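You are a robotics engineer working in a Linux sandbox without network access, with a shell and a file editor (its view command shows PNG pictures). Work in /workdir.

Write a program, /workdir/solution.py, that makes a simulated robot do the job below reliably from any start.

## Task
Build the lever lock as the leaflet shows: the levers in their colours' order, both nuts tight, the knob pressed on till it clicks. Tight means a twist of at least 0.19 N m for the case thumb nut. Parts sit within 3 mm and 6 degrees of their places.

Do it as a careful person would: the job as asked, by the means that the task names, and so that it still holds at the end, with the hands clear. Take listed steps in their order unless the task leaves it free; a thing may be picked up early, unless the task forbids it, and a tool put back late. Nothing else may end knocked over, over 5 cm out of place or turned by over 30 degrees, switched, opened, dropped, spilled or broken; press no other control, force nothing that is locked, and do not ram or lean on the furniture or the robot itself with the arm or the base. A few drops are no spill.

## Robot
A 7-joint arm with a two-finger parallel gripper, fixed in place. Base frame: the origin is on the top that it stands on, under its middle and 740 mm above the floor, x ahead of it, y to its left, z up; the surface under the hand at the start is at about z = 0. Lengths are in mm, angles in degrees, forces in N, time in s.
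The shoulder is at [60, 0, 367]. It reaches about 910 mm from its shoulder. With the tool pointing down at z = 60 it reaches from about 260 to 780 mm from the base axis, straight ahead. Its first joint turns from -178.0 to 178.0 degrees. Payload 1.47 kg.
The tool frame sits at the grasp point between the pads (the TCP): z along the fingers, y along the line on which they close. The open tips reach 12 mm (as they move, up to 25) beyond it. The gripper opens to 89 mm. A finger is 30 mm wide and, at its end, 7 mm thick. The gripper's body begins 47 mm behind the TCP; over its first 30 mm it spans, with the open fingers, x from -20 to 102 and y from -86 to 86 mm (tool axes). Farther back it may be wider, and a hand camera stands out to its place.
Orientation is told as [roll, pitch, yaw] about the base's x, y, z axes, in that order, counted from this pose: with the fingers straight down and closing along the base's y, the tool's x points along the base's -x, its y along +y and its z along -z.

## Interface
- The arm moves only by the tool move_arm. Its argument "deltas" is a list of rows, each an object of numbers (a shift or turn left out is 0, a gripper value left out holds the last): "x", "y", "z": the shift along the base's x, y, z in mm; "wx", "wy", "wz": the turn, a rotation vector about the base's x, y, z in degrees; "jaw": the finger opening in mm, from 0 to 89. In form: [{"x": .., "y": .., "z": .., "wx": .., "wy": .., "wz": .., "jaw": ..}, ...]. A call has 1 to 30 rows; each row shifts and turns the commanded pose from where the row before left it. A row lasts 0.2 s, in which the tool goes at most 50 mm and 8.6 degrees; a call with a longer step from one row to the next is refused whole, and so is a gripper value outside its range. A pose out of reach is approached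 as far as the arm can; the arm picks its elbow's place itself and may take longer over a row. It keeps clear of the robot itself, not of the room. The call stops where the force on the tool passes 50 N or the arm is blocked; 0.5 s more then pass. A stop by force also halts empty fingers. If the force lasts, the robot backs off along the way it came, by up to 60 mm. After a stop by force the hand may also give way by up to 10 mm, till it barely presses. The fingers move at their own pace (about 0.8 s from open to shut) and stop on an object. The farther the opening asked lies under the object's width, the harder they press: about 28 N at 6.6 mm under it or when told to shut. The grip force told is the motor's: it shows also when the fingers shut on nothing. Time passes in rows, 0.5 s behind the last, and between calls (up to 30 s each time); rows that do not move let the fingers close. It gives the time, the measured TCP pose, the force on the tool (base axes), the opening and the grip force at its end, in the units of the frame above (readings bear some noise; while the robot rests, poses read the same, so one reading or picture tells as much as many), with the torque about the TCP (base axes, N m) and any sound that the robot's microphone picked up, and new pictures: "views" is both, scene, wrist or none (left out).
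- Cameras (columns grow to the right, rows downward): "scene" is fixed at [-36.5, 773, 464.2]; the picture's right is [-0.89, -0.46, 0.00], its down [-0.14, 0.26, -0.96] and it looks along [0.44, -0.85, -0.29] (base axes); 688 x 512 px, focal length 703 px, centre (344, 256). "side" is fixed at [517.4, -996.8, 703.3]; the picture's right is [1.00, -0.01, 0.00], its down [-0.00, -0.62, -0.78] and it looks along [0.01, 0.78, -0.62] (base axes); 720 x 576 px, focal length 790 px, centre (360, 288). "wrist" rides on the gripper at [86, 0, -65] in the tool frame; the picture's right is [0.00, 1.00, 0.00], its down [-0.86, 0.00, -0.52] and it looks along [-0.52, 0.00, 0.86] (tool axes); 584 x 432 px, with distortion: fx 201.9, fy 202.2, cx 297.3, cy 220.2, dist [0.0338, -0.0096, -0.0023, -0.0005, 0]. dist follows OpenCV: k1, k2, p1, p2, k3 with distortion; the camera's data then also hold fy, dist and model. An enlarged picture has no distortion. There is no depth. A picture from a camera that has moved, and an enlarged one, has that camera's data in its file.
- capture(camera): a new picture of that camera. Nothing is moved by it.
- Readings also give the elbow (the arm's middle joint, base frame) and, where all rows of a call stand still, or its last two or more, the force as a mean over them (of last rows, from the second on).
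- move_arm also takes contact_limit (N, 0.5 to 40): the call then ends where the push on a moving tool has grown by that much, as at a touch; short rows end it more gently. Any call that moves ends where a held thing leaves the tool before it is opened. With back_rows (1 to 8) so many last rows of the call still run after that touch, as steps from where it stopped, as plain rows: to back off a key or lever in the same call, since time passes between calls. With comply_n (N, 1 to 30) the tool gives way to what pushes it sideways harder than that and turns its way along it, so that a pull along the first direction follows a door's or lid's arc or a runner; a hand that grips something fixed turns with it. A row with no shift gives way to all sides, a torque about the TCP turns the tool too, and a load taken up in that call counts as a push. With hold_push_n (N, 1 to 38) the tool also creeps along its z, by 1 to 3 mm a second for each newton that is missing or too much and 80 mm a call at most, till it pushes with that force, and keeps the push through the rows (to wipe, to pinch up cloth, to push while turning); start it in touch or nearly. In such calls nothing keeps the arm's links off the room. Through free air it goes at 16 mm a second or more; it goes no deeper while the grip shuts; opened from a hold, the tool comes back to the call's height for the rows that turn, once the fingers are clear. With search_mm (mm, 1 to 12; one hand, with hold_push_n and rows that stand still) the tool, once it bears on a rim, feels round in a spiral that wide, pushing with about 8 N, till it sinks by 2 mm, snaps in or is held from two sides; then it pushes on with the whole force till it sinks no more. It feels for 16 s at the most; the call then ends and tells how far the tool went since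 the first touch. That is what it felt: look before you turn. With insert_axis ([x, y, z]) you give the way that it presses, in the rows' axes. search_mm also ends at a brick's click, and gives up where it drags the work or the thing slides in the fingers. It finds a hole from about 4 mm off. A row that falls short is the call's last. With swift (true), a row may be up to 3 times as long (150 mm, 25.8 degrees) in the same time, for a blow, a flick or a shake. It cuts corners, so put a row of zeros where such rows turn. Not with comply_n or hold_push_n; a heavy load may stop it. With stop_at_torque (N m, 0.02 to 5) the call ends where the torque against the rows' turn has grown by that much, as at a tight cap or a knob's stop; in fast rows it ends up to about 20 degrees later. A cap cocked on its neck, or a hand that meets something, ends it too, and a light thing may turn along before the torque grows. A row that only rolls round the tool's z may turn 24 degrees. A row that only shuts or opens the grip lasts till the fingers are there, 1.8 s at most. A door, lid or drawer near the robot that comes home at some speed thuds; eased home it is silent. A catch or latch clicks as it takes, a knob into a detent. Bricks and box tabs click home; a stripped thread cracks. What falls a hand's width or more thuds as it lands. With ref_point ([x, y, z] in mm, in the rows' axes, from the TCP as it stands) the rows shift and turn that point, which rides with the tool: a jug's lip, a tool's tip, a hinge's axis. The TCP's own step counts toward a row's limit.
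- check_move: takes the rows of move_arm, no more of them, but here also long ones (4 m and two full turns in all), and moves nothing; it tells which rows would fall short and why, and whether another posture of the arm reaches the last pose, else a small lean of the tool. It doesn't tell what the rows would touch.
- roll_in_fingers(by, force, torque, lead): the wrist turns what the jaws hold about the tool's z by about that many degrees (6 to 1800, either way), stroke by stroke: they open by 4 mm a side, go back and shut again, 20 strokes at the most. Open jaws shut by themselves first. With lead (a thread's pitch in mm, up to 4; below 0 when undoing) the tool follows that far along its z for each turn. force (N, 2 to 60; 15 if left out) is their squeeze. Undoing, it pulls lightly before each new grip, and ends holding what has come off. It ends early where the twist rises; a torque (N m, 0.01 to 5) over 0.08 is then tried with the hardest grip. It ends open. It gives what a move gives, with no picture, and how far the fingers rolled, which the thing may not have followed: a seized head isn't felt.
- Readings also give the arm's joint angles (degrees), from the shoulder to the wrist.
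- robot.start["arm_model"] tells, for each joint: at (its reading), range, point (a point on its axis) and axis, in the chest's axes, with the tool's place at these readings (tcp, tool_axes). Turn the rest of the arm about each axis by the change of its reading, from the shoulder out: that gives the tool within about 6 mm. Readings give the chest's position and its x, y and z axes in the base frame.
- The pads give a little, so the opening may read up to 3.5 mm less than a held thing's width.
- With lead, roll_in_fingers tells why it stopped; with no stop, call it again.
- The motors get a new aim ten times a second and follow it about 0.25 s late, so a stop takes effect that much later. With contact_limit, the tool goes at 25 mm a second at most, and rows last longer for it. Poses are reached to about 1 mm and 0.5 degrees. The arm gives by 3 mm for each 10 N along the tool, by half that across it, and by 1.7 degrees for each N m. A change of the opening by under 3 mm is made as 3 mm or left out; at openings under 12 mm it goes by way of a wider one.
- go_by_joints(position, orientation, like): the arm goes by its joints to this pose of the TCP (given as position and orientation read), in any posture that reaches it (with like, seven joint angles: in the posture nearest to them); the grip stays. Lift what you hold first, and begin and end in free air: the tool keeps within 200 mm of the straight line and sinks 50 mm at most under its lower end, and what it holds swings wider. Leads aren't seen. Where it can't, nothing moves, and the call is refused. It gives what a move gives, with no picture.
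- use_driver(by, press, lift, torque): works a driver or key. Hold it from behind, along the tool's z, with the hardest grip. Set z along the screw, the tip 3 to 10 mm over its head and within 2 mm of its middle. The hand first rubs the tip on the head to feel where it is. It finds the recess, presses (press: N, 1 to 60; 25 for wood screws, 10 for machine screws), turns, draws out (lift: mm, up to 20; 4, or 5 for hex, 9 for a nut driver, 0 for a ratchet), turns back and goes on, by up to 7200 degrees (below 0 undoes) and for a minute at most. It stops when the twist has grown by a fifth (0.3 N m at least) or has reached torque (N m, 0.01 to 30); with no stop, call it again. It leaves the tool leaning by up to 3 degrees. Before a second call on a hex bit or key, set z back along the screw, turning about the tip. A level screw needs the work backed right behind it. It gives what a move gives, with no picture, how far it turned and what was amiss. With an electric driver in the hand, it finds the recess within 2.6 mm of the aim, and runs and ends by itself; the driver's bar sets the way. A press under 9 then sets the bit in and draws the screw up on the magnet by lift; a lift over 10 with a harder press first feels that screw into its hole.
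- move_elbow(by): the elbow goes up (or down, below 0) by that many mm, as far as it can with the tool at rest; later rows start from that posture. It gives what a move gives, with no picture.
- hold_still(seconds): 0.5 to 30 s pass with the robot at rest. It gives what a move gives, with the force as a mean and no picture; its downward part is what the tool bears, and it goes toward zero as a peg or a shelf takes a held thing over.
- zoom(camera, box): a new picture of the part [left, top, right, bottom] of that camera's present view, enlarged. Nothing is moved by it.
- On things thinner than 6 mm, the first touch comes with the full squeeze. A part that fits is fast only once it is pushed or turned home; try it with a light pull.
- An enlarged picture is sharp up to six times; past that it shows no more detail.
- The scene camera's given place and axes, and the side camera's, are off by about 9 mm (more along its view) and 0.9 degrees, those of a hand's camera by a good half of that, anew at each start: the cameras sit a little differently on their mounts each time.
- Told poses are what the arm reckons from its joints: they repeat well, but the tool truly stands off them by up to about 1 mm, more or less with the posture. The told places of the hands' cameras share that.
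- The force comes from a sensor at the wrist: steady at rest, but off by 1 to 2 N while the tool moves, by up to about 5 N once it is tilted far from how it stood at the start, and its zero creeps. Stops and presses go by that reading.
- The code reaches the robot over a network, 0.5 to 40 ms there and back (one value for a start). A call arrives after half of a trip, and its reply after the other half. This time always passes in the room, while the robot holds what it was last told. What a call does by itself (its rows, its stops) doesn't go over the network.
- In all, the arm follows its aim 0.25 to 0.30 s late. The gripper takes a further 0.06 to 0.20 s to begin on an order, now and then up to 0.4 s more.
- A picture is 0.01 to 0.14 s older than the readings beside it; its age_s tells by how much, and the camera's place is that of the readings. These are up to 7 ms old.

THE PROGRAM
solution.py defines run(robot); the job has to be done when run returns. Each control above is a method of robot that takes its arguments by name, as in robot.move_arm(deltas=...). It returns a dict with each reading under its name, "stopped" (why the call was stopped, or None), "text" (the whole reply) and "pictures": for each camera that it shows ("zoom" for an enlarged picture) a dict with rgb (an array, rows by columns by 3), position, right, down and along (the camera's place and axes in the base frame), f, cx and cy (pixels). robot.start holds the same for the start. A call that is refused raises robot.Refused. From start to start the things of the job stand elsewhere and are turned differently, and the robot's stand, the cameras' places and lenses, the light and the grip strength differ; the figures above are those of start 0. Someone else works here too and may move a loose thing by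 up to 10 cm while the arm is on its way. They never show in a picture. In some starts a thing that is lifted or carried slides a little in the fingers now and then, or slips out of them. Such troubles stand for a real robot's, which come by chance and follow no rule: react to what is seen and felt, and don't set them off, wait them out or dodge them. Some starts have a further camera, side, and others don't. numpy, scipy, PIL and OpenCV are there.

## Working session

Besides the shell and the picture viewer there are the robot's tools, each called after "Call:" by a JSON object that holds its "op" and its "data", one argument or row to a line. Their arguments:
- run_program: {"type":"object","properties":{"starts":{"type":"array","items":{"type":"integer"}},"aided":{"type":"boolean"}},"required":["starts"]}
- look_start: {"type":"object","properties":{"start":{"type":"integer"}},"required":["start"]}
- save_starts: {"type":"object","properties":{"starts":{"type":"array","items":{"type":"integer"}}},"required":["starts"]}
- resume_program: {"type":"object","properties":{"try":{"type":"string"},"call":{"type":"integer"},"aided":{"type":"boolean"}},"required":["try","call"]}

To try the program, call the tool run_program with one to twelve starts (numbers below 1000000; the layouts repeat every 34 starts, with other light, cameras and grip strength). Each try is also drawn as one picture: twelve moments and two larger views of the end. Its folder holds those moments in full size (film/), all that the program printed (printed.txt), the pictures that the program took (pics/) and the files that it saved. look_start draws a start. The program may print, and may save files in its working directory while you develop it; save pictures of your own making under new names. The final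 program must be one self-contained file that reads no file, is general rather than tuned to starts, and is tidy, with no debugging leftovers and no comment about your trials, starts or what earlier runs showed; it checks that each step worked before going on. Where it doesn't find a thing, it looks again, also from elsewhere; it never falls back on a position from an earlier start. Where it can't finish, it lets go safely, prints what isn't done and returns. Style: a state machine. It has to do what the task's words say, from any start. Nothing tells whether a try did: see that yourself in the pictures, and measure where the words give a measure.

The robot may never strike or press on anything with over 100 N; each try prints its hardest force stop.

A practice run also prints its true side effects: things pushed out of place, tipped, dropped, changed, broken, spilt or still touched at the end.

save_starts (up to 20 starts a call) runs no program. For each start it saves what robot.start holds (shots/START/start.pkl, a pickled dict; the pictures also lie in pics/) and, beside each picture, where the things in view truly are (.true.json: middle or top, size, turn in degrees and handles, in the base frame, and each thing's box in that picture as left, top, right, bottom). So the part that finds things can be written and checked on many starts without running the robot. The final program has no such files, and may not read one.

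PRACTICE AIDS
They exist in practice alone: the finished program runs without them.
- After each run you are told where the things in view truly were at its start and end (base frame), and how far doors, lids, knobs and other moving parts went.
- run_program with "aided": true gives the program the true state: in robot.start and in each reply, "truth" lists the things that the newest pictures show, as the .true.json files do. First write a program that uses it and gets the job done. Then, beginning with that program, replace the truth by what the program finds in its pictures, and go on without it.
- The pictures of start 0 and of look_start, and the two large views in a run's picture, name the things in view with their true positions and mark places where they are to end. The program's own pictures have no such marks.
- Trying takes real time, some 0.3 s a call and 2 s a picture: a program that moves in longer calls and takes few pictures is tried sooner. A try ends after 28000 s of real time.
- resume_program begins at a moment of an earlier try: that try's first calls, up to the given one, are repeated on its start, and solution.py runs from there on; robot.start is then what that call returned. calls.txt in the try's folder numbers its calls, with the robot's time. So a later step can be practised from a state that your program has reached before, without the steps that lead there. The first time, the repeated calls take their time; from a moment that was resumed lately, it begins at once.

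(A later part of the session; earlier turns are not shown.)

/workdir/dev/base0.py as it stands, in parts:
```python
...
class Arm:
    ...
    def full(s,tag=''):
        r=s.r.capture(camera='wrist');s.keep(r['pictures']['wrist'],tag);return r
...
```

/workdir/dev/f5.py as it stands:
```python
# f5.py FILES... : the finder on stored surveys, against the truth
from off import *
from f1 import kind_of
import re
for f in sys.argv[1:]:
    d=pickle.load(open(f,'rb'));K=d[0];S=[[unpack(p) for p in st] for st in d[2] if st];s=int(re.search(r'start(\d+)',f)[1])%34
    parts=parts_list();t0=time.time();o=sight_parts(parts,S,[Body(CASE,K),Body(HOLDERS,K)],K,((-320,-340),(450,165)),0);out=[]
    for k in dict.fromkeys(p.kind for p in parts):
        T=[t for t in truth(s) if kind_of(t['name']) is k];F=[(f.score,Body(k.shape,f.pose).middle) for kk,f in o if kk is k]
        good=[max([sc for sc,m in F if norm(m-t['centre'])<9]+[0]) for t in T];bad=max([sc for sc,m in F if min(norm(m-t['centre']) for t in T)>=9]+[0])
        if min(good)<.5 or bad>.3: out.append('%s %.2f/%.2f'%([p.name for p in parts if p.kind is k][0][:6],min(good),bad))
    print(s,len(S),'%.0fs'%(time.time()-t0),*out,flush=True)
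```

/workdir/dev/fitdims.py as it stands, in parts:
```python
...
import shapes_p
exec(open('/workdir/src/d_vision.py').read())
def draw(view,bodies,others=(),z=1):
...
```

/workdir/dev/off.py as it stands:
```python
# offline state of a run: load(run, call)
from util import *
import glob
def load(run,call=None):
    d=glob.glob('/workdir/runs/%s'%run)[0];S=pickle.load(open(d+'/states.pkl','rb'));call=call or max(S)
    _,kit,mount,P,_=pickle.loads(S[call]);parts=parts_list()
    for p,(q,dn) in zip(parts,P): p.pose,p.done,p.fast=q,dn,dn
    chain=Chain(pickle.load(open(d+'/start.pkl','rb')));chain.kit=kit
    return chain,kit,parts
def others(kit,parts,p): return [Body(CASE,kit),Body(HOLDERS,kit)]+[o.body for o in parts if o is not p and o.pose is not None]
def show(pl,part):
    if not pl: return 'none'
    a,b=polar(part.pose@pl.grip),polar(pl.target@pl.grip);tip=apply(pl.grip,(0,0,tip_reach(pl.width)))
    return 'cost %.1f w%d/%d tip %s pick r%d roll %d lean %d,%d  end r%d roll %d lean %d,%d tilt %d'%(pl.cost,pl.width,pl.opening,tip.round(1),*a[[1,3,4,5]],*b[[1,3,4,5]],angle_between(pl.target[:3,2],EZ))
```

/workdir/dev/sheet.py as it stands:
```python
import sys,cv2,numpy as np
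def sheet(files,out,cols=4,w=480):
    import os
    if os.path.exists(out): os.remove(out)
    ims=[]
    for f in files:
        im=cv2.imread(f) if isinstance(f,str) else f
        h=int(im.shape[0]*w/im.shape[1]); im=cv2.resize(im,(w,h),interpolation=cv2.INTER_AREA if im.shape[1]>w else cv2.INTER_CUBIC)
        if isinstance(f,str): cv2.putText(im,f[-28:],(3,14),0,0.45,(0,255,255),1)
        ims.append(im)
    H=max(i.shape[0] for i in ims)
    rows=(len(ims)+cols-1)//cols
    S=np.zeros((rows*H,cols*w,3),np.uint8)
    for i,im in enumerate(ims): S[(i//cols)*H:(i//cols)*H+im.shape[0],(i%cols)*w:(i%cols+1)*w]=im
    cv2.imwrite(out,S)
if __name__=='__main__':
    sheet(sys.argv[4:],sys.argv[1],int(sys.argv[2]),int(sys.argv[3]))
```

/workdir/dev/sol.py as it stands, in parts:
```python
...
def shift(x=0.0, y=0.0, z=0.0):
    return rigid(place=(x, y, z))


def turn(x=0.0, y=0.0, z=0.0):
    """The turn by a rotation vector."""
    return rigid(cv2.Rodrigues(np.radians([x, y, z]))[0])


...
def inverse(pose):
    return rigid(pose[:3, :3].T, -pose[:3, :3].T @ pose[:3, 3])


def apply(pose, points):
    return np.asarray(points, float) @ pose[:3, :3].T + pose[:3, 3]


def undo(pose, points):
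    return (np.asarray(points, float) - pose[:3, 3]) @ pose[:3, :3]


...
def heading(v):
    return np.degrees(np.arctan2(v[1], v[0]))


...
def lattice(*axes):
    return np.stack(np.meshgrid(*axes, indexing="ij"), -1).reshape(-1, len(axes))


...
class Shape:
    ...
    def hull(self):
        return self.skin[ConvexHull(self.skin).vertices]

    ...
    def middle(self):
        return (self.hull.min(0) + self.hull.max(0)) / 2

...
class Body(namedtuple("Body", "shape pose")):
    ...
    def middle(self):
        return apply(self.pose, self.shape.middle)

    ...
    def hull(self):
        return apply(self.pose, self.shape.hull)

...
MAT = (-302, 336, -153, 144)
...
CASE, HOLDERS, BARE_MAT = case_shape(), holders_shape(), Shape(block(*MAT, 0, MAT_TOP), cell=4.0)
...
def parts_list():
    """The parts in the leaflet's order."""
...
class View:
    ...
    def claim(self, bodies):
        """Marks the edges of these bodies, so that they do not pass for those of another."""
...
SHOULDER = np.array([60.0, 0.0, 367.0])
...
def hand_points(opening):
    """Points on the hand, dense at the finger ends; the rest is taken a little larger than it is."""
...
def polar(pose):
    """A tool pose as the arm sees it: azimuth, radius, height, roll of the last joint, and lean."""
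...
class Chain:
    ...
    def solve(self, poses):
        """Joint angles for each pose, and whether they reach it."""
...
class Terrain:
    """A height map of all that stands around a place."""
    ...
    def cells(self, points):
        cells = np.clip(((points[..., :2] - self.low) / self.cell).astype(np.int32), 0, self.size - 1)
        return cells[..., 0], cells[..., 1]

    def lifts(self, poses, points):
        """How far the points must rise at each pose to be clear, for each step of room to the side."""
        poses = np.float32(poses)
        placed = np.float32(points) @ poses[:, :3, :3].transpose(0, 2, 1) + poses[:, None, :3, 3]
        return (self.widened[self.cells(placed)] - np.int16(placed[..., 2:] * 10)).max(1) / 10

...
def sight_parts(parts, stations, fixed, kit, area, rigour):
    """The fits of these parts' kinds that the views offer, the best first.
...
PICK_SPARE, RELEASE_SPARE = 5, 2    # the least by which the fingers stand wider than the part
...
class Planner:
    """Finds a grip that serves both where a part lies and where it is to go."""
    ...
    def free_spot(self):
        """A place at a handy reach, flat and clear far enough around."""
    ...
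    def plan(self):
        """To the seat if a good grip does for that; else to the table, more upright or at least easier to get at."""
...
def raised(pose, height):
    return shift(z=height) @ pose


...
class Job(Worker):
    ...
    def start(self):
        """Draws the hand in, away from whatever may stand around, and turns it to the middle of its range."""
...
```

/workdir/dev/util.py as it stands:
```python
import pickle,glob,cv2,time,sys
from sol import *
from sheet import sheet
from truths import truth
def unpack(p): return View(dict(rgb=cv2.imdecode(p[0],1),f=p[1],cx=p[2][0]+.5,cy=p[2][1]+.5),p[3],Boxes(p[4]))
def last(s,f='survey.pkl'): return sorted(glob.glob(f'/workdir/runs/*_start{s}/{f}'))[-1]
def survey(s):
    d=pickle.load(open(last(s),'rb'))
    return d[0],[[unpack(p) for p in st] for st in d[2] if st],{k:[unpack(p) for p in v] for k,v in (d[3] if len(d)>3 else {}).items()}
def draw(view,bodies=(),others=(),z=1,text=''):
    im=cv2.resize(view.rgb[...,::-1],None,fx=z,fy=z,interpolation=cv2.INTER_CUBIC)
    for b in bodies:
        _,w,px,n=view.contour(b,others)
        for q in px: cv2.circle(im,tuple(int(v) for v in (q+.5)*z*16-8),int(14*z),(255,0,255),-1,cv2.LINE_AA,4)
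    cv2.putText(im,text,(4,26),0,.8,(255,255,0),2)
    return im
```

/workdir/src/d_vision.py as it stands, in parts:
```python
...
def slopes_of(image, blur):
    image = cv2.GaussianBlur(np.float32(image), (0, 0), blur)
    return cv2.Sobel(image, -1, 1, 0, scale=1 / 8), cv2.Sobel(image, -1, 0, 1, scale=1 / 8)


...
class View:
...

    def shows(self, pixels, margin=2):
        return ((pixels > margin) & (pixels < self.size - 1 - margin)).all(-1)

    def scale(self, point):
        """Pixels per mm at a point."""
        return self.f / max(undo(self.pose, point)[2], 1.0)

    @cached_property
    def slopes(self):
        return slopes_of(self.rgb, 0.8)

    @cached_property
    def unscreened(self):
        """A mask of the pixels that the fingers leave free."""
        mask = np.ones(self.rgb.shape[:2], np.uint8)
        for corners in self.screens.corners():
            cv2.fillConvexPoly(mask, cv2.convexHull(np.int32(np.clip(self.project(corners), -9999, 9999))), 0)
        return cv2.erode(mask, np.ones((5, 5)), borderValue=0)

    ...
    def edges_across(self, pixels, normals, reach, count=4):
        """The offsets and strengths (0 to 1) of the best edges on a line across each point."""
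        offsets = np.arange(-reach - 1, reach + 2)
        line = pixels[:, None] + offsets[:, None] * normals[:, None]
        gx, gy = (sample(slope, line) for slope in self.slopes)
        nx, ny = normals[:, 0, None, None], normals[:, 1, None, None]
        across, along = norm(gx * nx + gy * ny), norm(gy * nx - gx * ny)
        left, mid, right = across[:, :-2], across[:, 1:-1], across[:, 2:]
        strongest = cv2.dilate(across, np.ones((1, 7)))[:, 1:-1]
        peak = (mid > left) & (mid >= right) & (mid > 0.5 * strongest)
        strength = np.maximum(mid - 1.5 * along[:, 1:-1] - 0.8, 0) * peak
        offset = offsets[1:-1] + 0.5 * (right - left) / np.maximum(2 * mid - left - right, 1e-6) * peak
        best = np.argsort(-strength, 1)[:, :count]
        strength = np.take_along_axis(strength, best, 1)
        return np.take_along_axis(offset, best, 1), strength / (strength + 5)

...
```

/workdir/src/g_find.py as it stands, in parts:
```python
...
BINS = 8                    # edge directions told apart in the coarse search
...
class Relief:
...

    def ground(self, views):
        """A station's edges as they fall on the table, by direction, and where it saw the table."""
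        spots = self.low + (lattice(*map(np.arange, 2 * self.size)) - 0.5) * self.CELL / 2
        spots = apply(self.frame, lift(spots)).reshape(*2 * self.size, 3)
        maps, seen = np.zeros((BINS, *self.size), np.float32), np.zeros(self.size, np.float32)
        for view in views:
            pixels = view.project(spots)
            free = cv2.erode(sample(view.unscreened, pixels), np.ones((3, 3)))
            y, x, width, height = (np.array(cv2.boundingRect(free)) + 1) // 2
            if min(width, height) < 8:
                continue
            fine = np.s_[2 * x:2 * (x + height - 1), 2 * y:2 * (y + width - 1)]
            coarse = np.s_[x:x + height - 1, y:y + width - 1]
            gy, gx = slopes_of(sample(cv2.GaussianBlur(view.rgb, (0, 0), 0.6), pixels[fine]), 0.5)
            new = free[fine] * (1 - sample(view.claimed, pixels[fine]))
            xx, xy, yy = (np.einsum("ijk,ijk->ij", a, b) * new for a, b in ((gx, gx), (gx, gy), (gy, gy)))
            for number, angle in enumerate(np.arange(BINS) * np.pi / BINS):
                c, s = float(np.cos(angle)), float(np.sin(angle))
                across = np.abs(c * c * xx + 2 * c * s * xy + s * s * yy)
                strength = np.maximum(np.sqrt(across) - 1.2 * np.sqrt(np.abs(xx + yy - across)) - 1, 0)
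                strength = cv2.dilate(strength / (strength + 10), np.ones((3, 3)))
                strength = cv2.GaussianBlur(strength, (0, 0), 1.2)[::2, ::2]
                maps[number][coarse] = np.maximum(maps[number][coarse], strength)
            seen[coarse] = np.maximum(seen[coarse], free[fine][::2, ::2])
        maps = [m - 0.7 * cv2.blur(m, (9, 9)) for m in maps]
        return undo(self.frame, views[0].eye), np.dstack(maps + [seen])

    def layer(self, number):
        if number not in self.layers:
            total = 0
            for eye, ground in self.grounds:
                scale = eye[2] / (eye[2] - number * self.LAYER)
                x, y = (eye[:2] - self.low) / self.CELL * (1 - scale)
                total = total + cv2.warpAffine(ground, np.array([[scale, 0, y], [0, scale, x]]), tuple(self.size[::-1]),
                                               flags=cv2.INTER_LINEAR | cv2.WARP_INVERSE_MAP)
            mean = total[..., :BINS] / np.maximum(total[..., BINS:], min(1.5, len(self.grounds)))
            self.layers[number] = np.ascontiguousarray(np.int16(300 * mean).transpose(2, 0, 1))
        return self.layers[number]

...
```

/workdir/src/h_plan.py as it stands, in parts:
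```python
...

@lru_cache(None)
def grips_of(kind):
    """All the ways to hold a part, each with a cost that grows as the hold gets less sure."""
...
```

```bash
cd /workdir && dev/L 024_start21 345 380 200 | head -70
```

```text
#346 t498 n17 d[-46.9 314.8 49.8] -> [14.0 11.0 93.3] F[0.0 -0.2 -0.5] M[0.04 -0.03 0.0] w17.6 j[-22 32 10 117 -9 33 -50] 
miss [-0.3 0.6 0.2]
== insert curtain call 346 real 836
F44 fit_in_hand curtain score 0.66 seen 84 moved [-0.1 0.1 -0.1 0.0 -0.1 0.4] at [14.0 4.5 74.6] tilt 0.1
#348 t501 n6 d[-0.1 -0.0 -23.2] c=4 -> [14.6 10.5 69.7] F[0.0 0.0 -0.4] M[0.02 -0.01 0.0] w17.6 j[-21 35 9 116 -10 30 -50] 
miss [0.5 0.0 -0.3]
F45 fit_in_hand curtain score 0.70 seen 89 moved [0.1 0.1 0.0 0.1 0.1 1.2] at [14.8 4.1 50.9] tilt 0.1
kit moved [-0.0 0.0 0.32] 
#351 t502 n2 d[-0.4 0.3 0.5] -> [13.8 11.1 70.8] F[-0.1 -0.1 -0.5] M[0.03 -0.03 -0.01] w17.6 
miss [0.0 0.7 0.4]
#352 t504 n2 d[-0.3 -0.2 -0.2] -> [13.9 9.7 70.6] F[0.1 -0.1 -0.6] M[0.03 0.0 0.0] w17.6 
miss [0.1 -0.8 0.2]
#353 t505 n2 d[0.2 0.3 -0.1] -> [13.7 10.9 70.5] F[0.4 -0.2 -0.7] M[0.04 0.04 0.0] w17.6 
miss [-0.1 0.4 0.1]
#354 t507 n6 d[-0.0 -0.1 -7.2] c=2.5 -> [13.9 10.9 64.1] F[-0.2 -0.1 0.4] M[0.03 -0.03 0.01] w17.6 j[-20 36 8 116 -11 29 -50] 
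miss [0.1 0.5 0.9]
== release curtain call 354 real 849
#355 t508 n1 d[0.0 0.0 0.0] -> [13.4 10.7 63.7] F[-0.2 -0.1 -0.2] M[0.03 -0.05 0.0] w30.2 
#356 t510 n6 d[-0.0 0.0 25.0] c=8 -> [13.3 10.9 88.0] F[0.0 0.0 -0.2] M[0.01 -0.02 -0.01] w30.2 j[-21 32 9 117 -10 32 -51] 
miss [-0.6 0.1 -0.8]
#357 t511 n3 d[0.0 0.0 25.0] -> [13.8 10.7 113.5] F[-0.2 -0.1 -0.4] M[0.02 -0.04 0.0] w30.2 
miss [0.4 -0.1 0.3]
== verify curtain call 357 real 854
F46 fit_in_seat curtain score 0.80 seen 85 moved [0.1 0.3 0.1 -0.1 0.2 0.1] at [14.2 4.3 45.1] tilt 0.2
== seated curtain call 358 real 854
== next_part curtain call 358 real 854
== inspect latch bolt call 358 real 854
#360 t515 n7 d[-51.7 113.9 4.9] -> [-103.6 54.4 117.9] F[0.0 0.0 -0.3] M[0.02 -0.03 -0.01] w88.6 j[-14 20 14 132 -10 30 -43] 
miss [0.1 -0.1 -0.3]
#363 t523 n28 d[44.8 55.1 -14.2] -> [-110.9 125.2 104.0] F[-0.1 0.0 -0.1] M[0.02 -0.03 0.0] w88.6 j[26 30 -19 120 17 33 124] 
miss [0.2 0.1 0.0]
F47 best_fit latch bolt score 0.59 seen 628 moved [0.2 -0.2 -0.3 -0.0 0.0 -0.2] at [-109.5 111.3 20.3] tilt 0.0
== choose_grip latch bolt call 364 real 865
== approach latch bolt call 364 real 866
plan seat cost 1.9 w10/21 tip [5.0 0.0 0.7] pick r498 roll 33 lean 0,0  end r552 roll 33 lean 0,0 tilt 0
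#366 t532 n19 d[-4.3 -13.2 -20.5] -> [-104.5 112.5 82.9] F[-0.1 -0.2 -0.2] M[0.04 -0.03 0.01] w21.6 j[4 30 2 122 -2 28 35] 
miss [0.2 -0.3 -0.6]
== pick latch bolt call 367 real 873
#368 t534 n6 d[-0.6 0.5 -21.4] c=4 -> [-105.1 112.8 61.7] F[0.0 -0.2 -0.1] M[0.05 -0.01 0.0] w21.6 j[4 33 2 121 -2 26 36] 
miss [0.4 0.2 -0.2]
#369 t537 n11 d[-0.1 0.0 -25.0] c=3 -> [-105.5 112.4 36.7] F[0.0 -0.2 -0.1] M[0.06 -0.02 0.0] w21.6 j[4 37 2 120 -2 22 35] 
miss [-0.0 -0.2 -0.2]
#370 t539 n1 d[0.0 0.0 0.0] -> [-105.6 112.3 36.8] F[-0.6 0.1 0.1] M[-0.02 -0.08 -0.02] w10.1 
== lift latch bolt call 370 real 879
#371 t540 n4 d[0.0 0.0 12.0] c=25 -> [-105.5 112.4 48.7] F[-0.2 -0.2 -1.7] M[0.04 -0.03 0.0] w10.1 
miss [-0.0 -0.2 -0.2]
F48 fit_in_hand latch bolt score 0.65 seen 156 moved [0.2 0.5 0.1 -0.0 -0.6 -0.3] at [-109.8 110.8 31.8] tilt 0.6
== carry latch bolt call 372 real 884
#374 t545 n11 d[45.4 -156.5 53.2] -> [37.6 34.2 101.6] F[-0.2 -0.2 -1.7] M[0.05 -0.04 0.0] w10.1 j[-8 34 -3 110 3 35 32] 
miss [0.2 -0.1 -0.4]
== insert latch bolt call 374 real 889
F49 fit_in_hand latch bolt score 0.70 seen 155 moved [-0.1 0.2 -0.1 0.4 -0.0 0.3] at [33.2 33.9 84.7] tilt 0.7
#376 t547 n4 d[0.2 0.2 -12.6] c=4 -> [37.5 34.6 88.9] F[-0.1 -0.2 -1.6] M[0.05 -0.02 0.0] w10.1 
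miss [-0.0 0.1 -0.5]
F50 fit_in_hand latch bolt score 0.69 seen 155 moved [0.2 -0.0 0.1 0.3 0.0 -0.0] at [33.2 34.1 72.0] tilt 0.3
!! FAILURE the latch bolt has slid too far in the fingers
== recover latch bolt call 377 real 894
== park latch bolt call 377 real 894
#378 t550 n3 d[0.0 0.0 7.7] c=25 -> [37.3 34.2 96.4] F[0.1 -0.1 -1.8] M[0.04 0.02 0.0] w10.1 
miss [-0.2 -0.3 -0.6]
== carry latch bolt call 378 real 897
#380 t554 n16 d[-261.8 -156.9 -12.6] -> [-36.4 -261.3 84.5] F[-0.2 -0.2 -1.6] M[0.06 -0.05 0.0] w10.1 j[-26 17 -15 146 13 17 25] 
miss [-0.2 0.5 0.3]
== set_down latch bolt call 380 real 902
F51 fit_in_hand latch bolt score 0.72 seen 156 moved [0.0 -0.2 0.2 -0.3 -0.1 0.1] at [-40.1 -259.3 67.4] tilt 0.2
```

```bash
cd /workdir/dev && cat > t4.py <<'E'
from off import *
chain,kit,parts=load('024_start21',358)
p=parts[8];O=others(kit,parts,p)
pl=Planner(chain,kit,O,p,[]).plan();print(show(pl,p))
T=Terrain(kit,O,pl.target[:3,3]);h=hand_points(round(pl.width+RELEASE_SPARE))
for dy in (-1,-.5,0,.5,1):
  print(dy,T.lifts([kit@shift(0,dy)@inverse(kit)@pl.target@pl.grip],h)[0])
xs,ys=np.arange(-10,90,.25),np.arange(0,70,.25)
P=apply(kit,lattice(xs,ys,(0,)));H=T.heights[T.cells(P)].reshape(len(xs),len(ys))
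im=cv2.applyColorMap(np.uint8(np.clip((H-28)*7,0,255)).T[::-1],cv2.COLORMAP_JET);im=cv2.resize(im,None,fx=2,fy=2,interpolation=0)
q=undo(kit,apply(pl.target@pl.grip,h));q=q[q[:,2]<62]
for x,y,z in q: cv2.circle(im,(int((x+10)*8),int((70-y)*8)),1,(255,255,255) if z<40 else (0,0,0),-1)
cv2.imwrite('s.png',im)
E
python3 t4.py; sed -n 1,70p ../src/c_models.py
```

```text
cost 1.9 w10/21 tip [5.  0.  0.7] pick r498 roll 33 lean 0,0  end r552 roll 33 lean 0,0 tilt 0
-1 [-0.7 -0.7 -0.7 19.3 19.3 19.3 33.3]
-0.5 [-0.7 -0.7 -0.7 19.3 19.3 19.3 33.3]
0 [-0.7 -0.7 19.3 19.3 19.3 19.3 33.3]
0.5 [-0.7 19.3 19.3 19.3 19.3 19.3 33.3]
1 [19.3 19.3 19.3 19.3 19.3 19.3 33.3]


# ----------------------------------------------------------------------------------------------- the kit
# The kit's frame has its origin on the table under the middle of the case. The bolts point along its x.

MAT_TOP, BASE_TOP, FLOOR, WALL_TOP, STUD_TOP = 11.0, 29.0, 33.0, 61.0, 75.0
MAT = (-302, 336, -153, 144)
LEAFLET_FOOT, LEAFLET_LEAN = 176, 24
SHELF_FRONT, SHELF_BOTTOM = 170, 668        # the shelf on the wall behind the leaflet
PIVOT, SPINDLE_AXIS, KEY_AXIS, STUDS = (-20, -24), (-42, 34), (14, 4), ((52, 5), (-58, -30))
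ON_EDGE = turn(x=90)


def keyhole(x, y, radius, slot, end):
    angle = np.degrees(np.arcsin(slot / radius))
    return arc(x, y, radius, angle - 180, 180 - angle) + [(end, y + slot), (end, y - slot)]


def case_shape():
    x, y = 71.5, 54.5
    walls = [(75, -38), (x, -38), (x, -y), (-x, -y), (-x, y), (x, y), (x, 45), (75, 45),
             (75, 58), (-75, 58), (-75, -58), (75, -58)]
    post = [(0, FLOOR), (5, FLOOR), (5, WALL_TOP), (3, WALL_TOP), (3, STUD_TOP - 2), (2, STUD_TOP), (0, STUD_TOP)]
    guides = ((-12.7, 25.8), (-12.7, 42.2), (-49.3, 14), (-34.7, 14))
    return Shape(Prism(walls, FLOOR, WALL_TOP), block(x, 75, -10, 23, FLOOR, WALL_TOP),
                 block(-75, 75, -58, 58, BASE_TOP, FLOOR, 0.3), block(-87, 119, -68.5, 68.5, MAT_TOP, BASE_TOP, 0.2),
                 tube(*SPINDLE_AXIS, 10.5, 12.85, FLOOR, 37.8), tube(*KEY_AXIS, 9.6, 11.9, FLOOR, 36.8),
                 block(4.4, 8.9, 2.65, 5.35, FLOOR, 36.8), pin(*PIVOT, 3, FLOOR, 60.6, 1.5, 2.6),
                 *(pin(*at, 2.5, FLOOR, 45.1, 1.3, 2) for at in guides), *(Lathe(post, *at) for at in STUDS),
                 *(pin(100, side, 3, BASE_TOP, 59, 1.5, 3) for side in (-30, 30)))


def holders_shape():
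    """The wooden strips and blocks that are fixed to the mat."""
    strips = [block(x - 3, x + 3, y - 10, y + 10, MAT_TOP, 19) for x in (-261, -221) for y in span(-121, 111, 58)]
    strips += [block(-164, -134, y - 3, y + 3, MAT_TOP, 18) for y in (-105, -29.5)]
    strips += [block(x - 3, x + 3, 25, 115, MAT_TOP, 19) for x in (193, 283)]
    blocks = [Prism(rectangle(34, 58, -132, -108), MAT_TOP, 31, [rectangle(41.4, 50.6, -124.6, -115.4)]),
              Prism(rectangle(89, 123, -132, -108), MAT_TOP, 31, [keyhole(111, -120, 4.3, 2.3, 96)])]
    return Shape(*strips, *blocks, cell=1.0)


def dead_bolt_shape():
    return Shape(Prism(rectangle(-62, 24, -13, 13), 0, 4, [rectangle(-51.6, -36.1, -3.6, 3.6, 1.5)]),
                 block(24, 62, -13, 13, 0, 18), pin(-4, 0, 2.5, 4, 26, 1.3, 2.5))


def lever_shape():
    outline = arc(0, 0, 10, 100, 260) + [(20, -14)] + arc(56, -10, 4, 270, 360) + arc(56, 10, 4, 0, 90) + [(20, 14)]
    return Shape(Prism(outline, 0, 3, [arc(0, 0, 3.55), rectangle(28, 34.5, -7, 7), rectangle(40.8, 47.4, -7, 7)]))


def follower_shape():
    return Shape(Prism(arc(0, 0, 10), 0, 27, [rectangle(-4.46, 4.46, -4.46, 4.46)]),
                 block(-3.9, 3.9, -26, -9.2, 4.3, 10.8))


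def curtain_shape():
    outer, inner = np.degrees(np.arcsin([2.3 / 9, 2.3 / 4.3]))
    return Shape(Prism(arc(0, 0, 9, outer - 180, 180 - outer) + arc(0, 0, 4.3, 180 - inner, inner - 180), 0, 24))


def latch_shape():
    head = [(23.2, 0), (55, 0), (55, 3.6), (44, 18), (23.2, 18)]
    return Shape(block(-55, -49, -12, 12, 0, 10), block(-49, 23.2, -5, 5, 0, 10), Prism(head, -10, 10, frame=ON_EDGE))


def keep_shape():
    outline = [(15, -58), (15, 58), (-15, 58), (-15, 48), (1.2, 48), (1.2, -41), (-15, -41), (-15, -58)]
    return Shape(Prism(outline, 0, 32, [arc(8, side, 3.5) for side in (-30, 30)]), block(-15, 1.2, -41, 48, 27, 32))
```

```bash
cd /workdir && dev/L 024_start6 108 135 200 | grep -v '^miss' | head -40;  dev/L 024_start6 216 240 200 | grep -v '^miss' | head -40; dev/L 024_start8 330 338 200 | grep -v '^miss'
```

```text
#108 t97 n2 d[-0.0 -0.0 0.6] -> [99.4 -24.9 93.9] F[0.2 -0.2 -2.4] M[-0.04 -0.03 0.01] w25.9 
#109 t98 n2 d[-0.1 0.1 0.2] -> [99.4 -24.9 93.9] F[0.2 -0.1 -2.5] M[-0.05 -0.03 0.01] w25.9 
#110 t100 n2 d[-0.1 0.1 0.2] -> [99.5 -24.8 93.9] F[0.1 -0.1 -2.5] M[-0.05 -0.04 0.01] w25.9 
#111 t105 n22 d[-0.1 0.1 -31.3] c=2.5 -> [99.0 -24.6 63.3] F[-0.3 0.2 -0.4] M[0.04 0.05 0.03] w25.9 j[3 54 -45 100 46 58 -18] 
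== release dead bolt call 111 real 441
#112 t106 n1 d[0.0 0.0 0.0] -> [99.1 -24.5 63.2] F[0.2 0.0 0.0] M[-0.01 0.02 0.02] w37.7 
#113 t110 n7 d[0.0 0.0 25.0] c=8 -> [98.5 -25.0 88.3] F[0.0 0.2 0.1] M[-0.02 0.0 0.0] w37.7 j[4 51 -47 100 44 60 -17] 
#114 t111 n3 d[0.0 0.0 25.0] -> [99.0 -25.3 113.3] F[0.0 0.0 0.1] M[0.0 0.0 0.0] w37.7 
== verify dead bolt call 114 real 448
F4 fit_in_seat dead bolt score 0.67 seen 231 moved [-0.1 0.2 -0.1 -0.1 0.1 -0.0] at [27.5 -23.8 45.9] tilt 0.2
== seated dead bolt call 115 real 449
== next_part dead bolt call 115 real 449
== inspect red lever call 115 real 449
#117 t116 n14 d[-221.6 302.0 17.2] -> [-271.2 32.9 130.5] F[0.4 -0.1 -0.1] M[0.01 0.07 0.01] w88.8 j[55 -21 -61 165 -26 45 20] 
#120 t122 n24 d[37.8 10.4 -26.2] -> [-251.8 67.9 104.2] F[0.2 0.0 -0.1] M[0.0 0.03 0.0] w88.8 j[30 -7 -32 172 -16 15 148] 
F5 best_fit red lever score 0.63 seen 544 moved [0.6 0.4 -0.2 -0.0 -0.1 0.2] at [-250.8 53.8 20.7] tilt 0.0
== choose_grip red lever call 121 real 458
== approach red lever call 121 real 459
plan seat cost 2.8 w28/36 tip [48.0 0.0 -2.3] pick r264 roll 41 lean 6,7  end r464 roll 12 lean 2,9 tilt 0
#123 t128 n16 d[10.4 -29.6 -19.2] -> [-222.9 54.7 85.3] F[0.1 0.0 0.1] M[0.0 0.02 -0.01] w36.0 j[44 6 -46 162 28 24 16] 
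== pick red lever call 124 real 463
#125 t130 n5 d[-0.7 -0.3 -18.4] c=4 -> [-223.3 53.2 66.4] F[0.0 0.2 0.0] M[-0.02 0.0 0.01] w36.0 
#126 t133 n11 d[0.1 0.1 -24.9] c=3 -> [-223.2 53.6 41.7] F[0.2 -0.1 -0.1] M[0.01 0.02 0.01] w36.0 j[33 20 -29 157 56 21 -5] 
#127 t134 n1 d[0.0 0.0 0.0] -> [-223.3 53.5 41.7] F[0.1 0.0 0.0] M[0.0 0.0 0.0] w28.1 
== lift red lever call 127 real 469
#128 t136 n5 d[0.0 0.0 15.7] c=25 -> [-223.5 53.2 57.2] F[0.2 0.3 -0.3] M[-0.05 0.03 0.02] w28.1 
F6 fit_in_hand red lever score 0.68 seen 185 moved [-0.3 -0.3 -0.2 -0.0 -0.1 -0.7] at [-251.3 53.7 36.6] tilt 0.2
== carry red lever call 129 real 473
#131 t140 n15 d[126.4 -236.1 55.1] -> [32.9 -24.3 112.6] F[0.2 0.1 -0.3] M[-0.02 0.03 -0.01] w28.1 j[9 35 -45 118 35 51 -12] 
== insert red lever call 131 real 481
F7 fit_in_hand red lever score 0.73 seen 184 moved [0.2 0.1 0.1 0.1 -0.1 0.1] at [5.6 -23.5 91.6] tilt 0.3
#133 t143 n7 d[-0.2 0.3 -27.1] c=4 -> [33.3 -24.9 85.5] F[0.1 0.2 -0.4] M[-0.03 0.01 0.01] w28.1 j[7 39 -42 118 38 48 -14] 
F8 fit_in_hand red lever score 0.72 seen 185 moved [-0.1 -0.1 -0.1 0.0 0.0 0.0] at [5.9 -24.2 64.6] tilt 0.3
!! FAILURE the red lever has slid too far in the fingers
== recover red lever call 134 real 486
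== park red lever call 134 real 486
#135 t144 n3 d[0.0 0.0 7.6] c=25 -> [32.7 -25.1 93.1] F[0.2 0.2 -0.4] M[-0.03 0.02 0.01] w28.1 
== carry red lever call 135 real 489
#217 t283 n6 d[-0.1 0.0 -21.8] c=4 -> [30.9 -24.5 88.1] F[0.5 0.0 -0.3] M[0.01 0.06 0.0] w28.1 j[10 33 -41 128 41 33 -16] 
F23 fit_in_hand red lever score 0.71 seen 198 moved [-0.0 -0.1 -0.1 0.0 -0.1 0.1] at [5.0 -23.7 64.4] tilt 0.2
!! FAILURE the red lever has slid too far in the fingers
== recover red lever call 218 real 668
== park red lever call 218 real 668
#219 t284 n3 d[0.0 0.0 7.5] c=25 -> [31.2 -24.5 95.2] F[0.4 0.1 -0.2] M[-0.01 0.06 0.0] w28.1 
== carry red lever call 219 real 670
#221 t289 n15 d[-80.6 -240.2 -12.3] -> [143.2 -251.4 82.9] F[0.6 0.3 -0.6] M[-0.05 0.1 0.0] w28.1 j[-21 52 -43 98 46 48 -14] 
== set_down red lever call 221 real 676
F24 fit_in_hand red lever score 0.65 seen 201 moved [0.1 0.4 0.0 -0.1 0.3 -0.1] at [119.9 -240.1 59.2] tilt 0.2
#223 t292 n11 d[0.2 0.0 -50.0] c=4 -> [142.9 -251.4 33.0] F[0.1 0.3 -0.3] M[-0.06 0.02 0.01] w28.1 j[-25 58 -38 96 49 44 -16] 
#224 t294 n8 d[0.0 -0.1 -10.0] c=3.0 -> [143.3 -251.8 25.4] F[0.4 0.6 0.4] M[-0.06 0.09 0.0] w28.1 j[-25 58 -38 96 49 44 -16] stopped in row 8: TOUCH; the commanded pose now lies on the row's line, as
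== release red lever call 224 real 686
#225 t296 n1 d[0.0 0.0 0.0] -> [143.3 -251.8 25.4] F[0.4 0.2 -0.1] M[-0.02 0.07 0.0] w40.1 
#226 t297 n6 d[-0.1 -0.0 25.0] c=8 -> [143.6 -251.8 50.2] F[0.3 0.3 -0.2] M[-0.03 0.05 0.0] w40.1 j[-24 56 -40 97 48 46 -16] 
#227 t299 n3 d[0.0 0.0 25.0] -> [143.5 -252.2 75.6] F[0.3 0.3 0.0] M[-0.04 0.05 0.02] w40.1 
== next_part red lever call 227 real 689
== inspect red lever call 227 real 689
#229 t302 n6 d[-39.4 72.8 23.9] -> [63.8 -228.4 98.9] F[0.5 0.1 0.1] M[-0.01 0.07 0.01] w88.3 j[-14 38 -43 120 42 39 -29] 
#232 t308 n24 d[28.3 -61.5 -14.1] -> [129.0 -252.0 85.3] F[0.3 -0.1 -0.2] M[0.02 0.05 0.0] w88.3 j[-43 40 -16 104 17 38 -147] 
F25 best_fit red lever score 0.66 seen 488 moved [0.2 0.3 0.3 -0.3 0.1 -0.4] at [120.3 -240.0 2.1] tilt 0.0
== choose_grip red lever call 233 real 696
== approach red lever call 233 real 696
plan seat cost 2.8 w28/39 tip [51.0 0.0 0.5] pick r579 roll 12 lean 0,0  end r462 roll 12 lean 0,0 tilt 0
#235 t315 n24 d[11.3 -10.2 -2.9] -> [143.9 -250.8 83.1] F[0.4 -0.1 0.3] M[0.03 0.06 0.0] w39.1 j[-22 52 -43 98 46 49 -15] 
== pick red lever call 236 real 701
#237 t317 n8 d[-0.5 -0.4 -31.6] c=4 -> [143.8 -251.9 51.9] F[0.2 0.1 0.1] M[0.0 0.05 0.0] w39.1 j[-23 56 -41 97 48 46 -16] 
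#238 t320 n12 d[0.1 0.1 -25.3] c=3 -> [143.7 -251.5 26.4] F[0.3 0.5 0.1] M[-0.06 0.04 0.0] w39.1 j[-24 59 -38 96 49 44 -16] 
#239 t322 n1 d[0.0 0.0 0.0] -> [144.1 -251.3 27.2] F[1.1 0.4 1.9] M[-0.02 0.03 0.0] w0.0 
!! FAILURE the fingers did not close on the red lever
== recover red lever call 239 real 706
#240 t323 n1 d[0.0 0.0 0.0] -> [144.1 -252.9 27.9] F[-0.6 -0.2 3.6] M[-0.01 0.02 0.0] w11.5 
== carry latch bolt call 330 real 826
#332 t467 n30 d[-69.5 -61.5 52.8] -> [41.0 40.2 103.3] F[0.4 -0.1 -1.6] M[0.02 0.08 0.0] w9.9 j[110 -51 -124 108 -47 57 40] 
#333 t469 n5 d[-5.2 -3.8 -0.8] -> [40.1 34.0 102.9] F[0.3 -0.2 -1.7] M[0.04 0.05 0.01] w9.9 
== insert latch bolt call 333 real 836
F43 fit_in_hand latch bolt score 0.68 seen 132 moved [0.5 1.2 0.2 -0.4 -0.1 -0.4] at [33.3 33.0 82.5] tilt 0.5
#335 t471 n4 d[0.4 1.0 -10.2] c=4 -> [39.0 34.3 92.7] F[0.2 0.0 -1.6] M[0.01 0.03 0.02] w9.9 
F44 fit_in_hand latch bolt score 0.69 seen 132 moved [0.1 -0.1 -0.1 0.1 -0.1 0.1] at [32.2 33.6 72.4] tilt 0.1
!! FAILURE the latch bolt has slid too far in the fingers
== recover latch bolt call 336 real 840
== park latch bolt call 336 real 840
#337 t472 n3 d[0.0 0.0 7.6] c=25 -> [38.9 35.1 99.7] F[0.2 -0.1 -1.7] M[0.03 0.04 0.01] w9.9 
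== carry latch bolt call 337 real 841
!! FAILURE the latch bolt cannot be brought to its place
== recover latch bolt call 337 real 841
== park latch bolt call 337 real 841
#338 t474 n2 d[0.0 0.0 0.5] c=25 -> [38.9 35.1 100.2] F[0.2 -0.2 -1.6] M[0.04 0.03 0.0] w9.9 
== carry latch bolt call 338 real 843
!! FAILURE the latch bolt cannot be brought to its place
== recover latch bolt call 338 real 843
== park latch bolt call 338 real 843
```

```bash
cd /workdir && dev/L 024_start8 318 333 220 | grep -v '^miss' | cut -c1-230; cd dev; cat > t4.py <<'E'
from off import *
chain,kit,parts=load('024_start8')
p=parts[8];O=others(kit,parts,p)
P=Planner(chain,kit,O,p,[]);pl=P.plan();print(show(pl,p));s=P.free_spot();print(s,undo(kit,s))
tool=raised(pl.target@pl.grip,40);held=inverse(pl.grip)
body=Body(p.kind.shape,tool@held)
swing = turn(z=heading(s - SHOULDER) - heading(body.middle - SHOULDER))
foot = np.r_[body.middle[:2], body.hull[:, 2].min()]
t=shift(*s) @ swing @ shift(*-foot) @ body.pose@pl.grip
print(polar(t),chain.solve([t,raised(t,50)]))
E
python3 t4.py
cat > m1.py <<'E'
from off import *
import resource,tracemalloc
def rss(): return resource.getrusage(0).ru_maxrss//1024
print('import',rss())
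d=pickle.load(open('../runs/024_start13/survey0.pkl','rb'));K=d[0];S=[[unpack(p) for p in st] for st in d[2] if st];print('load',rss(),S[0][0].rgb.shape)
parts=parts_list();t0=time.time();o=sight_parts(parts,S,[Body(CASE,K),Body(HOLDERS,K)],K,((-320,-340),(450,165)),0);print('sight',rss(),time.time()-t0)
E
python3 m1.py
```

```text
#318 t438 n8 d[117.2 72.1 -10.8] -> [45.9 145.8 103.3] F[0.3 0.1 0.0] M[0.0 0.04 0.0] w88.7 j[133 -46 -139 103 -41 47 117] 
#321 t446 n28 d[-5.7 -26.8 -0.0] -> [61.1 122.9 102.5] F[0.4 -0.1 -0.1] M[0.02 0.04 0.01] w88.7 j[115 -64 -115 100 -66 63 -54] 
F41 best_fit latch bolt score 0.60 seen 634 moved [-0.1 -0.1 0.6 -0.1 -0.0 0.1] at [53.5 134.1 20.4] tilt 0.0
== choose_grip latch bolt call 322 real 812
== approach latch bolt call 322 real 812
plan seat cost 2.8 w10/21 tip [2.0 0.0 3.4] pick r559 roll -158 lean -3,-9  end r505 roll 24 lean 4,9 tilt 0
#324 t452 n14 d[-2.7 16.8 -17.3] -> [46.9 133.0 86.2] F[0.2 0.0 0.2] M[0.01 0.03 0.0] w21.2 j[112 -65 -114 109 -83 57 -110] 
== pick latch bolt call 325 real 816
#326 t454 n6 d[0.1 -0.1 -21.5] c=4 -> [46.9 132.8 64.4] F[0.2 0.0 0.1] M[0.01 0.02 0.01] w21.2 j[113 -67 -116 109 -85 56 -109] 
#327 t457 n12 d[0.0 -0.0 -25.0] c=3 -> [46.9 133.1 39.4] F[0.3 0.0 0.1] M[0.01 0.03 0.0] w21.2 j[115 -70 -119 107 -88 54 -108] 
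#328 t458 n1 d[0.0 0.0 0.0] -> [46.8 133.2 39.4] F[-0.8 0.3 1.1] M[0.02 0.07 0.02] w9.9 
== lift latch bolt call 328 real 822
#329 t460 n4 d[0.0 0.0 12.0] c=25 -> [46.9 132.4 51.0] F[0.2 0.1 -1.5] M[-0.01 0.03 0.0] w9.9 
F42 fit_in_hand latch bolt score 0.72 seen 141 moved [-0.5 -0.0 0.9 0.4 -0.5 0.2] at [54.2 133.5 30.9] tilt 0.6
== carry latch bolt call 330 real 826
#332 t467 n30 d[-69.5 -61.5 52.8] -> [41.0 40.2 103.3] F[0.4 -0.1 -1.6] M[0.02 0.08 0.0] w9.9 j[110 -51 -124 108 -47 57 40] 
#333 t469 n5 d[-5.2 -3.8 -0.8] -> [40.1 34.0 102.9] F[0.3 -0.2 -1.7] M[0.04 0.05 0.01] w9.9 
== insert latch bolt call 333 real 836
F43 fit_in_hand latch bolt score 0.68 seen 132 moved [0.5 1.2 0.2 -0.4 -0.1 -0.4] at [33.3 33.0 82.5] tilt 0.5
cost 2.8 w10/21 tip [2.  0.  3.4] pick r560 roll -158 lean -3,-9  end r505 roll 24 lean 4,9 tilt 0
[ 4.95118462e+02 -5.58606184e+02  1.67813953e-02] [ 2.79999872e+02 -2.59999974e+02 -2.06768588e-01]
[-52.29357258 713.87215638  28.22016974  24.10622699   4.06312797
   9.09836598] (array([[-53.57158365,  84.1205474 ,   0.        ,  36.        ,
          3.86956228,  83.68675123,  22.09681572],
       [-53.63954125,  89.74037813,   0.        ,  36.        ,
          3.83293867,  91.60559394,  22.6214963 ]]), array([False, False]))
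import 95
load 135 (436, 584, 3)
sight 625 24.899916648864746
```

```bash
cd /workdir && dev/E <<'E'
cut('src/g_find.py','    def ground(self, views):','            xx, xy, yy =','''    def ground(self, views):
        """A station's edges as they fall on the table, by direction, and where it saw the table."""
        half = self.CELL / 2
        plane = self.frame @ shift(*self.low - half / 2) @ np.diag([half, half, 1, 1])
        maps, seen = np.zeros((BINS, *self.size), np.float32), np.zeros(self.size, np.float32)
        for view in views:
            free = cv2.erode(view.spread(view.unscreened, plane, 2 * self.size), np.ones((3, 3)))
            y, x, width, height = (np.array(cv2.boundingRect(free)) + 1) // 2
            if min(width, height) < 8:
                continue
            fine = np.s_[2 * x:2 * (x + height - 1), 2 * y:2 * (y + width - 1)]
            coarse = np.s_[x:x + height - 1, y:y + width - 1]
            rgb, claimed = (view.spread(image, plane @ shift(2 * x, 2 * y), free[fine].shape)
                            for image in (cv2.GaussianBlur(view.rgb, (0, 0), 0.6), view.claimed))
            gy, gx = slopes_of(rgb, 0.5)
            new = free[fine] * (1 - claimed)
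''')
sub('src/g_find.py','''        maps = [m - 0.7 * cv2.blur(m, (9, 9)) for m in maps]
        return undo(self.frame, views[0].eye), np.dstack(maps + [seen])
''','''        maps = [m - 0.7 * cv2.blur(m, (9, 9)) for m in maps]
        return undo(self.frame, views[0].eye), [np.uint8(100 * m + 100.5) for m in maps + [seen]]
''')
cut('src/g_find.py','            total = 0\n','        return self.layers[number]','''            total = np.full((BINS + 1, *self.size), -100 * len(self.grounds), np.int16)
            for eye, maps in self.grounds:
                scale = eye[2] / (eye[2] - number * self.LAYER)
                x, y = (eye[:2] - self.low) / self.CELL * (1 - scale)
                total += [cv2.warpAffine(m, np.array([[scale, 0, y], [0, scale, x]]), m.shape[::-1], borderValue=100,
                                         flags=cv2.INTER_LINEAR | cv2.WARP_INVERSE_MAP) for m in maps]
            shares = np.float32(150 / np.maximum(total[BINS], min(150, 100 * len(self.grounds))))
            self.layers[number] = np.int8(total[:BINS] * shares)
''')
sub('src/d_vision.py','''    @cached_property
    def slopes(self):
        return slopes_of(self.rgb, 0.8)
''','''    def spread(self, image, plane, size):
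        """An image of this view as it falls on a plane, on a grid of whole x and y."""
        lens = np.array([[self.f, 0, self.centre[0]], [0, self.f, self.centre[1]], [0, 0, 1]])
        return cv2.warpPerspective(image, lens @ (inverse(self.pose) @ plane)[:3, [1, 0, 3]], tuple(size[::-1]),
                                   flags=cv2.INTER_LINEAR | cv2.WARP_INVERSE_MAP)

    @lru_cache(8)
    def slopes(self):
        return slopes_of(self.rgb, 0.8)
''','for slope in self.slopes)','for slope in self.slopes())')
sub('src/h_plan.py','''@lru_cache(None)
def grips_of''','''@lru_cache(1)
def grips_of''')
E
python3 dev/build.py; cd dev; python3 m1.py; python3 f5.py ../runs/024_start*/survey0.pkl
```

```text
2150 lines
import 95
load 136 (436, 584, 3)
sight 424 22.219922304153442
13 9 22s curtai 0.60/0.46 latch  0.54/0.34
14 9 63s dead b 0.53/0.40 follow 0.44/0.35 curtai 0.44/0.34 latch  0.41/0.00 keep 0.41/0.37 cover 0.50/0.00 first  0.55/0.35 spindl 0.46/0.28 knob 0.42/0.00 key 0.45/0.00
21 9 21s latch  0.59/0.34 keep 0.58/0.37 knob 0.41/0.00
27 9 36s follow 0.55/0.44 curtai 0.54/0.40 keep 0.49/0.38 cover 0.50/0.00 knob 0.43/0.00
6 9 45s dead b 0.54/0.37 follow 0.55/0.39 curtai 0.51/0.41 keep 0.54/0.32 knob 0.48/0.26
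8 9 18s
```

```bash
cd /workdir/dev && sed -n 185,188p sol.py; cat > m2.py <<'E'
import tracemalloc;tracemalloc.start()
from off import *
def pk(n,f):
    tracemalloc.reset_peak();a=tracemalloc.get_traced_memory()[0];t=time.time();f();c,p=tracemalloc.get_traced_memory()
    if p-a>12e6: print(n,'kept',(c-a)>>20,'peak',(p-a)>>20,'%.1fs'%(time.time()-t))
for n,s in dict(CASE=CASE,HOLD=HOLDERS,MAT=BARE_MAT,**{p.name:p.kind.shape for p in parts_list()}).items():
    for a in('edges','skin','hull','core','marrow')+('fine_skin',)*(n!='MAT'): pk(n+' '+a,lambda:getattr(s,a))
d=pickle.load(open('../runs/024_start13/survey0.pkl','rb'));K=d[0];S=[[unpack(p) for p in st] for st in d[2] if st]
for v in S[3]:
  for s in(CASE,HOLDERS,BARE_MAT): pk('claim',lambda:v.claim([Body(s,K)]))
for p in parts_list()[4:]: pk('grips '+p.name,lambda:grips_of(p.kind))
chain,kit,parts=load('024_start21',358)
for p in parts[8:]: pk('plan '+p.name,lambda:Planner(chain,kit,others(kit,parts,p),p,[]).plan())
E
python3 m2.py
```

```text
        mask = np.zeros(np.ceil(size / self.cell).astype(int)[::-1], np.uint8)
        cv2.fillPoly(mask, [np.int32((np.array(loop) - self.low) / self.cell) for loop in loops], 1)
        self.map = cv2.distanceTransform(mask, cv2.DIST_L2, 3).T * self.cell

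CASE edges kept 14 peak 17 0.0s
CASE core kept 13 peak 24 0.8s
CASE marrow kept 0 peak 208 0.2s
CASE fine_skin kept 3 peak 14 0.1s
keep marrow kept 0 peak 22 0.0s
knob marrow kept 0 peak 12 0.0s
grips follower kept 15 peak 15 0.1s
grips curtain kept -2 peak 14 0.1s
grips latch bolt kept -9 peak 12 0.5s
grips keep kept 9 peak 42 2.6s
grips spindle kept 4 peak 12 0.1s
grips key kept -4 peak 12 0.3s
plan latch bolt kept 2 peak 55 1.3s
plan keep kept 9 peak 70 3.9s
plan cover kept -15 peak 35 0.6s
plan first nut kept 7 peak 58 1.3s
plan second nut kept 0 peak 51 1.0s
plan spindle kept 4 peak 59 0.8s
plan knob kept -6 peak 48 1.0s
plan key kept -3 peak 55 1.0s
```

```bash
cd /workdir && sed -n 1,75p src/b_solids.py
```

```text
# ------------------------------------------------------------------------------------------ solid models

SAMPLE = 1.5        # spacing of the points on a model's edges and faces
CREASE = 28         # faces that meet at a larger angle show an edge


def walk(loop, closed=True, step=SAMPLE):
    """Evenly spaced points along a polygon, with its direction there."""
    loop = np.array(list(loop) + list(loop[:1]) * closed, float)
    run = np.r_[0, np.cumsum(norm(np.diff(loop, axis=0)))]
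    count = max(3, round(run[-1] / step))
    at = (np.arange(count) + 0.5) * run[-1] / count
    points = np.c_[np.interp(at, run, loop[:, 0]), np.interp(at, run, loop[:, 1])]
    return points, unit(np.diff(loop, axis=0))[np.searchsorted(run, at) - 1]


def lift(points, z=0.0):
    return np.c_[points, np.broadcast_to(z, len(points))]


def edge_rows(point, along, face, other_face, sharp):
    rows = np.broadcast_arrays(point, along, face, other_face, np.full((len(point), 1), float(sharp)))
    return np.hstack(rows)[:, :13]


class Section:
    """A flat region, with the depth of any point inside it."""

    def __init__(self, loops):
        self.low = np.min(loops[0], axis=0) - 1
        size = np.max(loops[0], axis=0) + 1 - self.low
        self.cell = max(0.1, size.max() / 900)
        mask = np.zeros(np.ceil(size / self.cell).astype(int)[::-1], np.uint8)
        cv2.fillPoly(mask, [np.int32((np.array(loop) - self.low) / self.cell) for loop in loops], 1)
        self.map = cv2.distanceTransform(mask, cv2.DIST_L2, 3).T * self.cell

    def depth(self, points):
        cell = np.clip(((points - self.low) / self.cell).astype(int), 0, np.array(self.map.shape) - 1)
        return self.map[cell[:, 0], cell[:, 1]]


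class Prism:
    """An outline with holes, drawn out along the z of a frame. A solid with trust 0 only hides and blocks."""

    def __init__(self, outline, z0, z1, holes=(), frame=np.eye(4), trust=1.0):
        self.loops, self.z0, self.z1, self.frame, self.trust = [outline, *holes], z0, z1, frame, trust
        self.rims = np.zeros((0, 6))
        rows = []
        for number, loop in enumerate(self.loops):
            loop = np.array(loop, float)
            if (cv2.contourArea(np.float32(loop), True) > 0) != (number == 0):
                loop = loop[::-1]
            points, along = walk(loop)
            for z, cap in ((z0, -EZ), (z1, EZ)):
                rows.append(edge_rows(lift(points, z), lift(along), np.cross(lift(along), EZ), cap, True))
            walls = np.cross(unit(lift(np.roll(loop, -1, 0) - loop)), EZ)
            heights = walk([(z0, 0), (z1, 0)], False)[0][:, 0]
            for corner, a, b in zip(loop, walls, np.roll(walls, 1, 0)):
                points = lift(np.tile(corner, (len(heights), 1)), heights)
                rows.append(edge_rows(points, EZ, a, b, angle_between(a, b) > CREASE))
        rows = np.vstack(rows)
        self.edges = np.c_[apply(frame, rows[:, :3]),
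                           (rows[:, 3:12].reshape(-1, 3, 3) @ frame[:3, :3].T).reshape(-1, 9), rows[:, 12]]

    @cached_property
    def section(self):
        return Section(self.loops)

    def depth(self, points):
        p = undo(self.frame, points)
        return np.minimum(self.section.depth(p[:, :2]), np.minimum(p[:, 2] - self.z0, self.z1 - p[:, 2]))

    def skin(self, step):
```

```bash
cd /workdir && python3 dev/sheet.py dev/s.png 2 640 shots/8/pics/000_scene.png shots/27/pics/000_scene.png start0/pics/000_side.png $(ls shots/*/pics/000_side.png | sed -n 5p)
```

```text
(no output)
```

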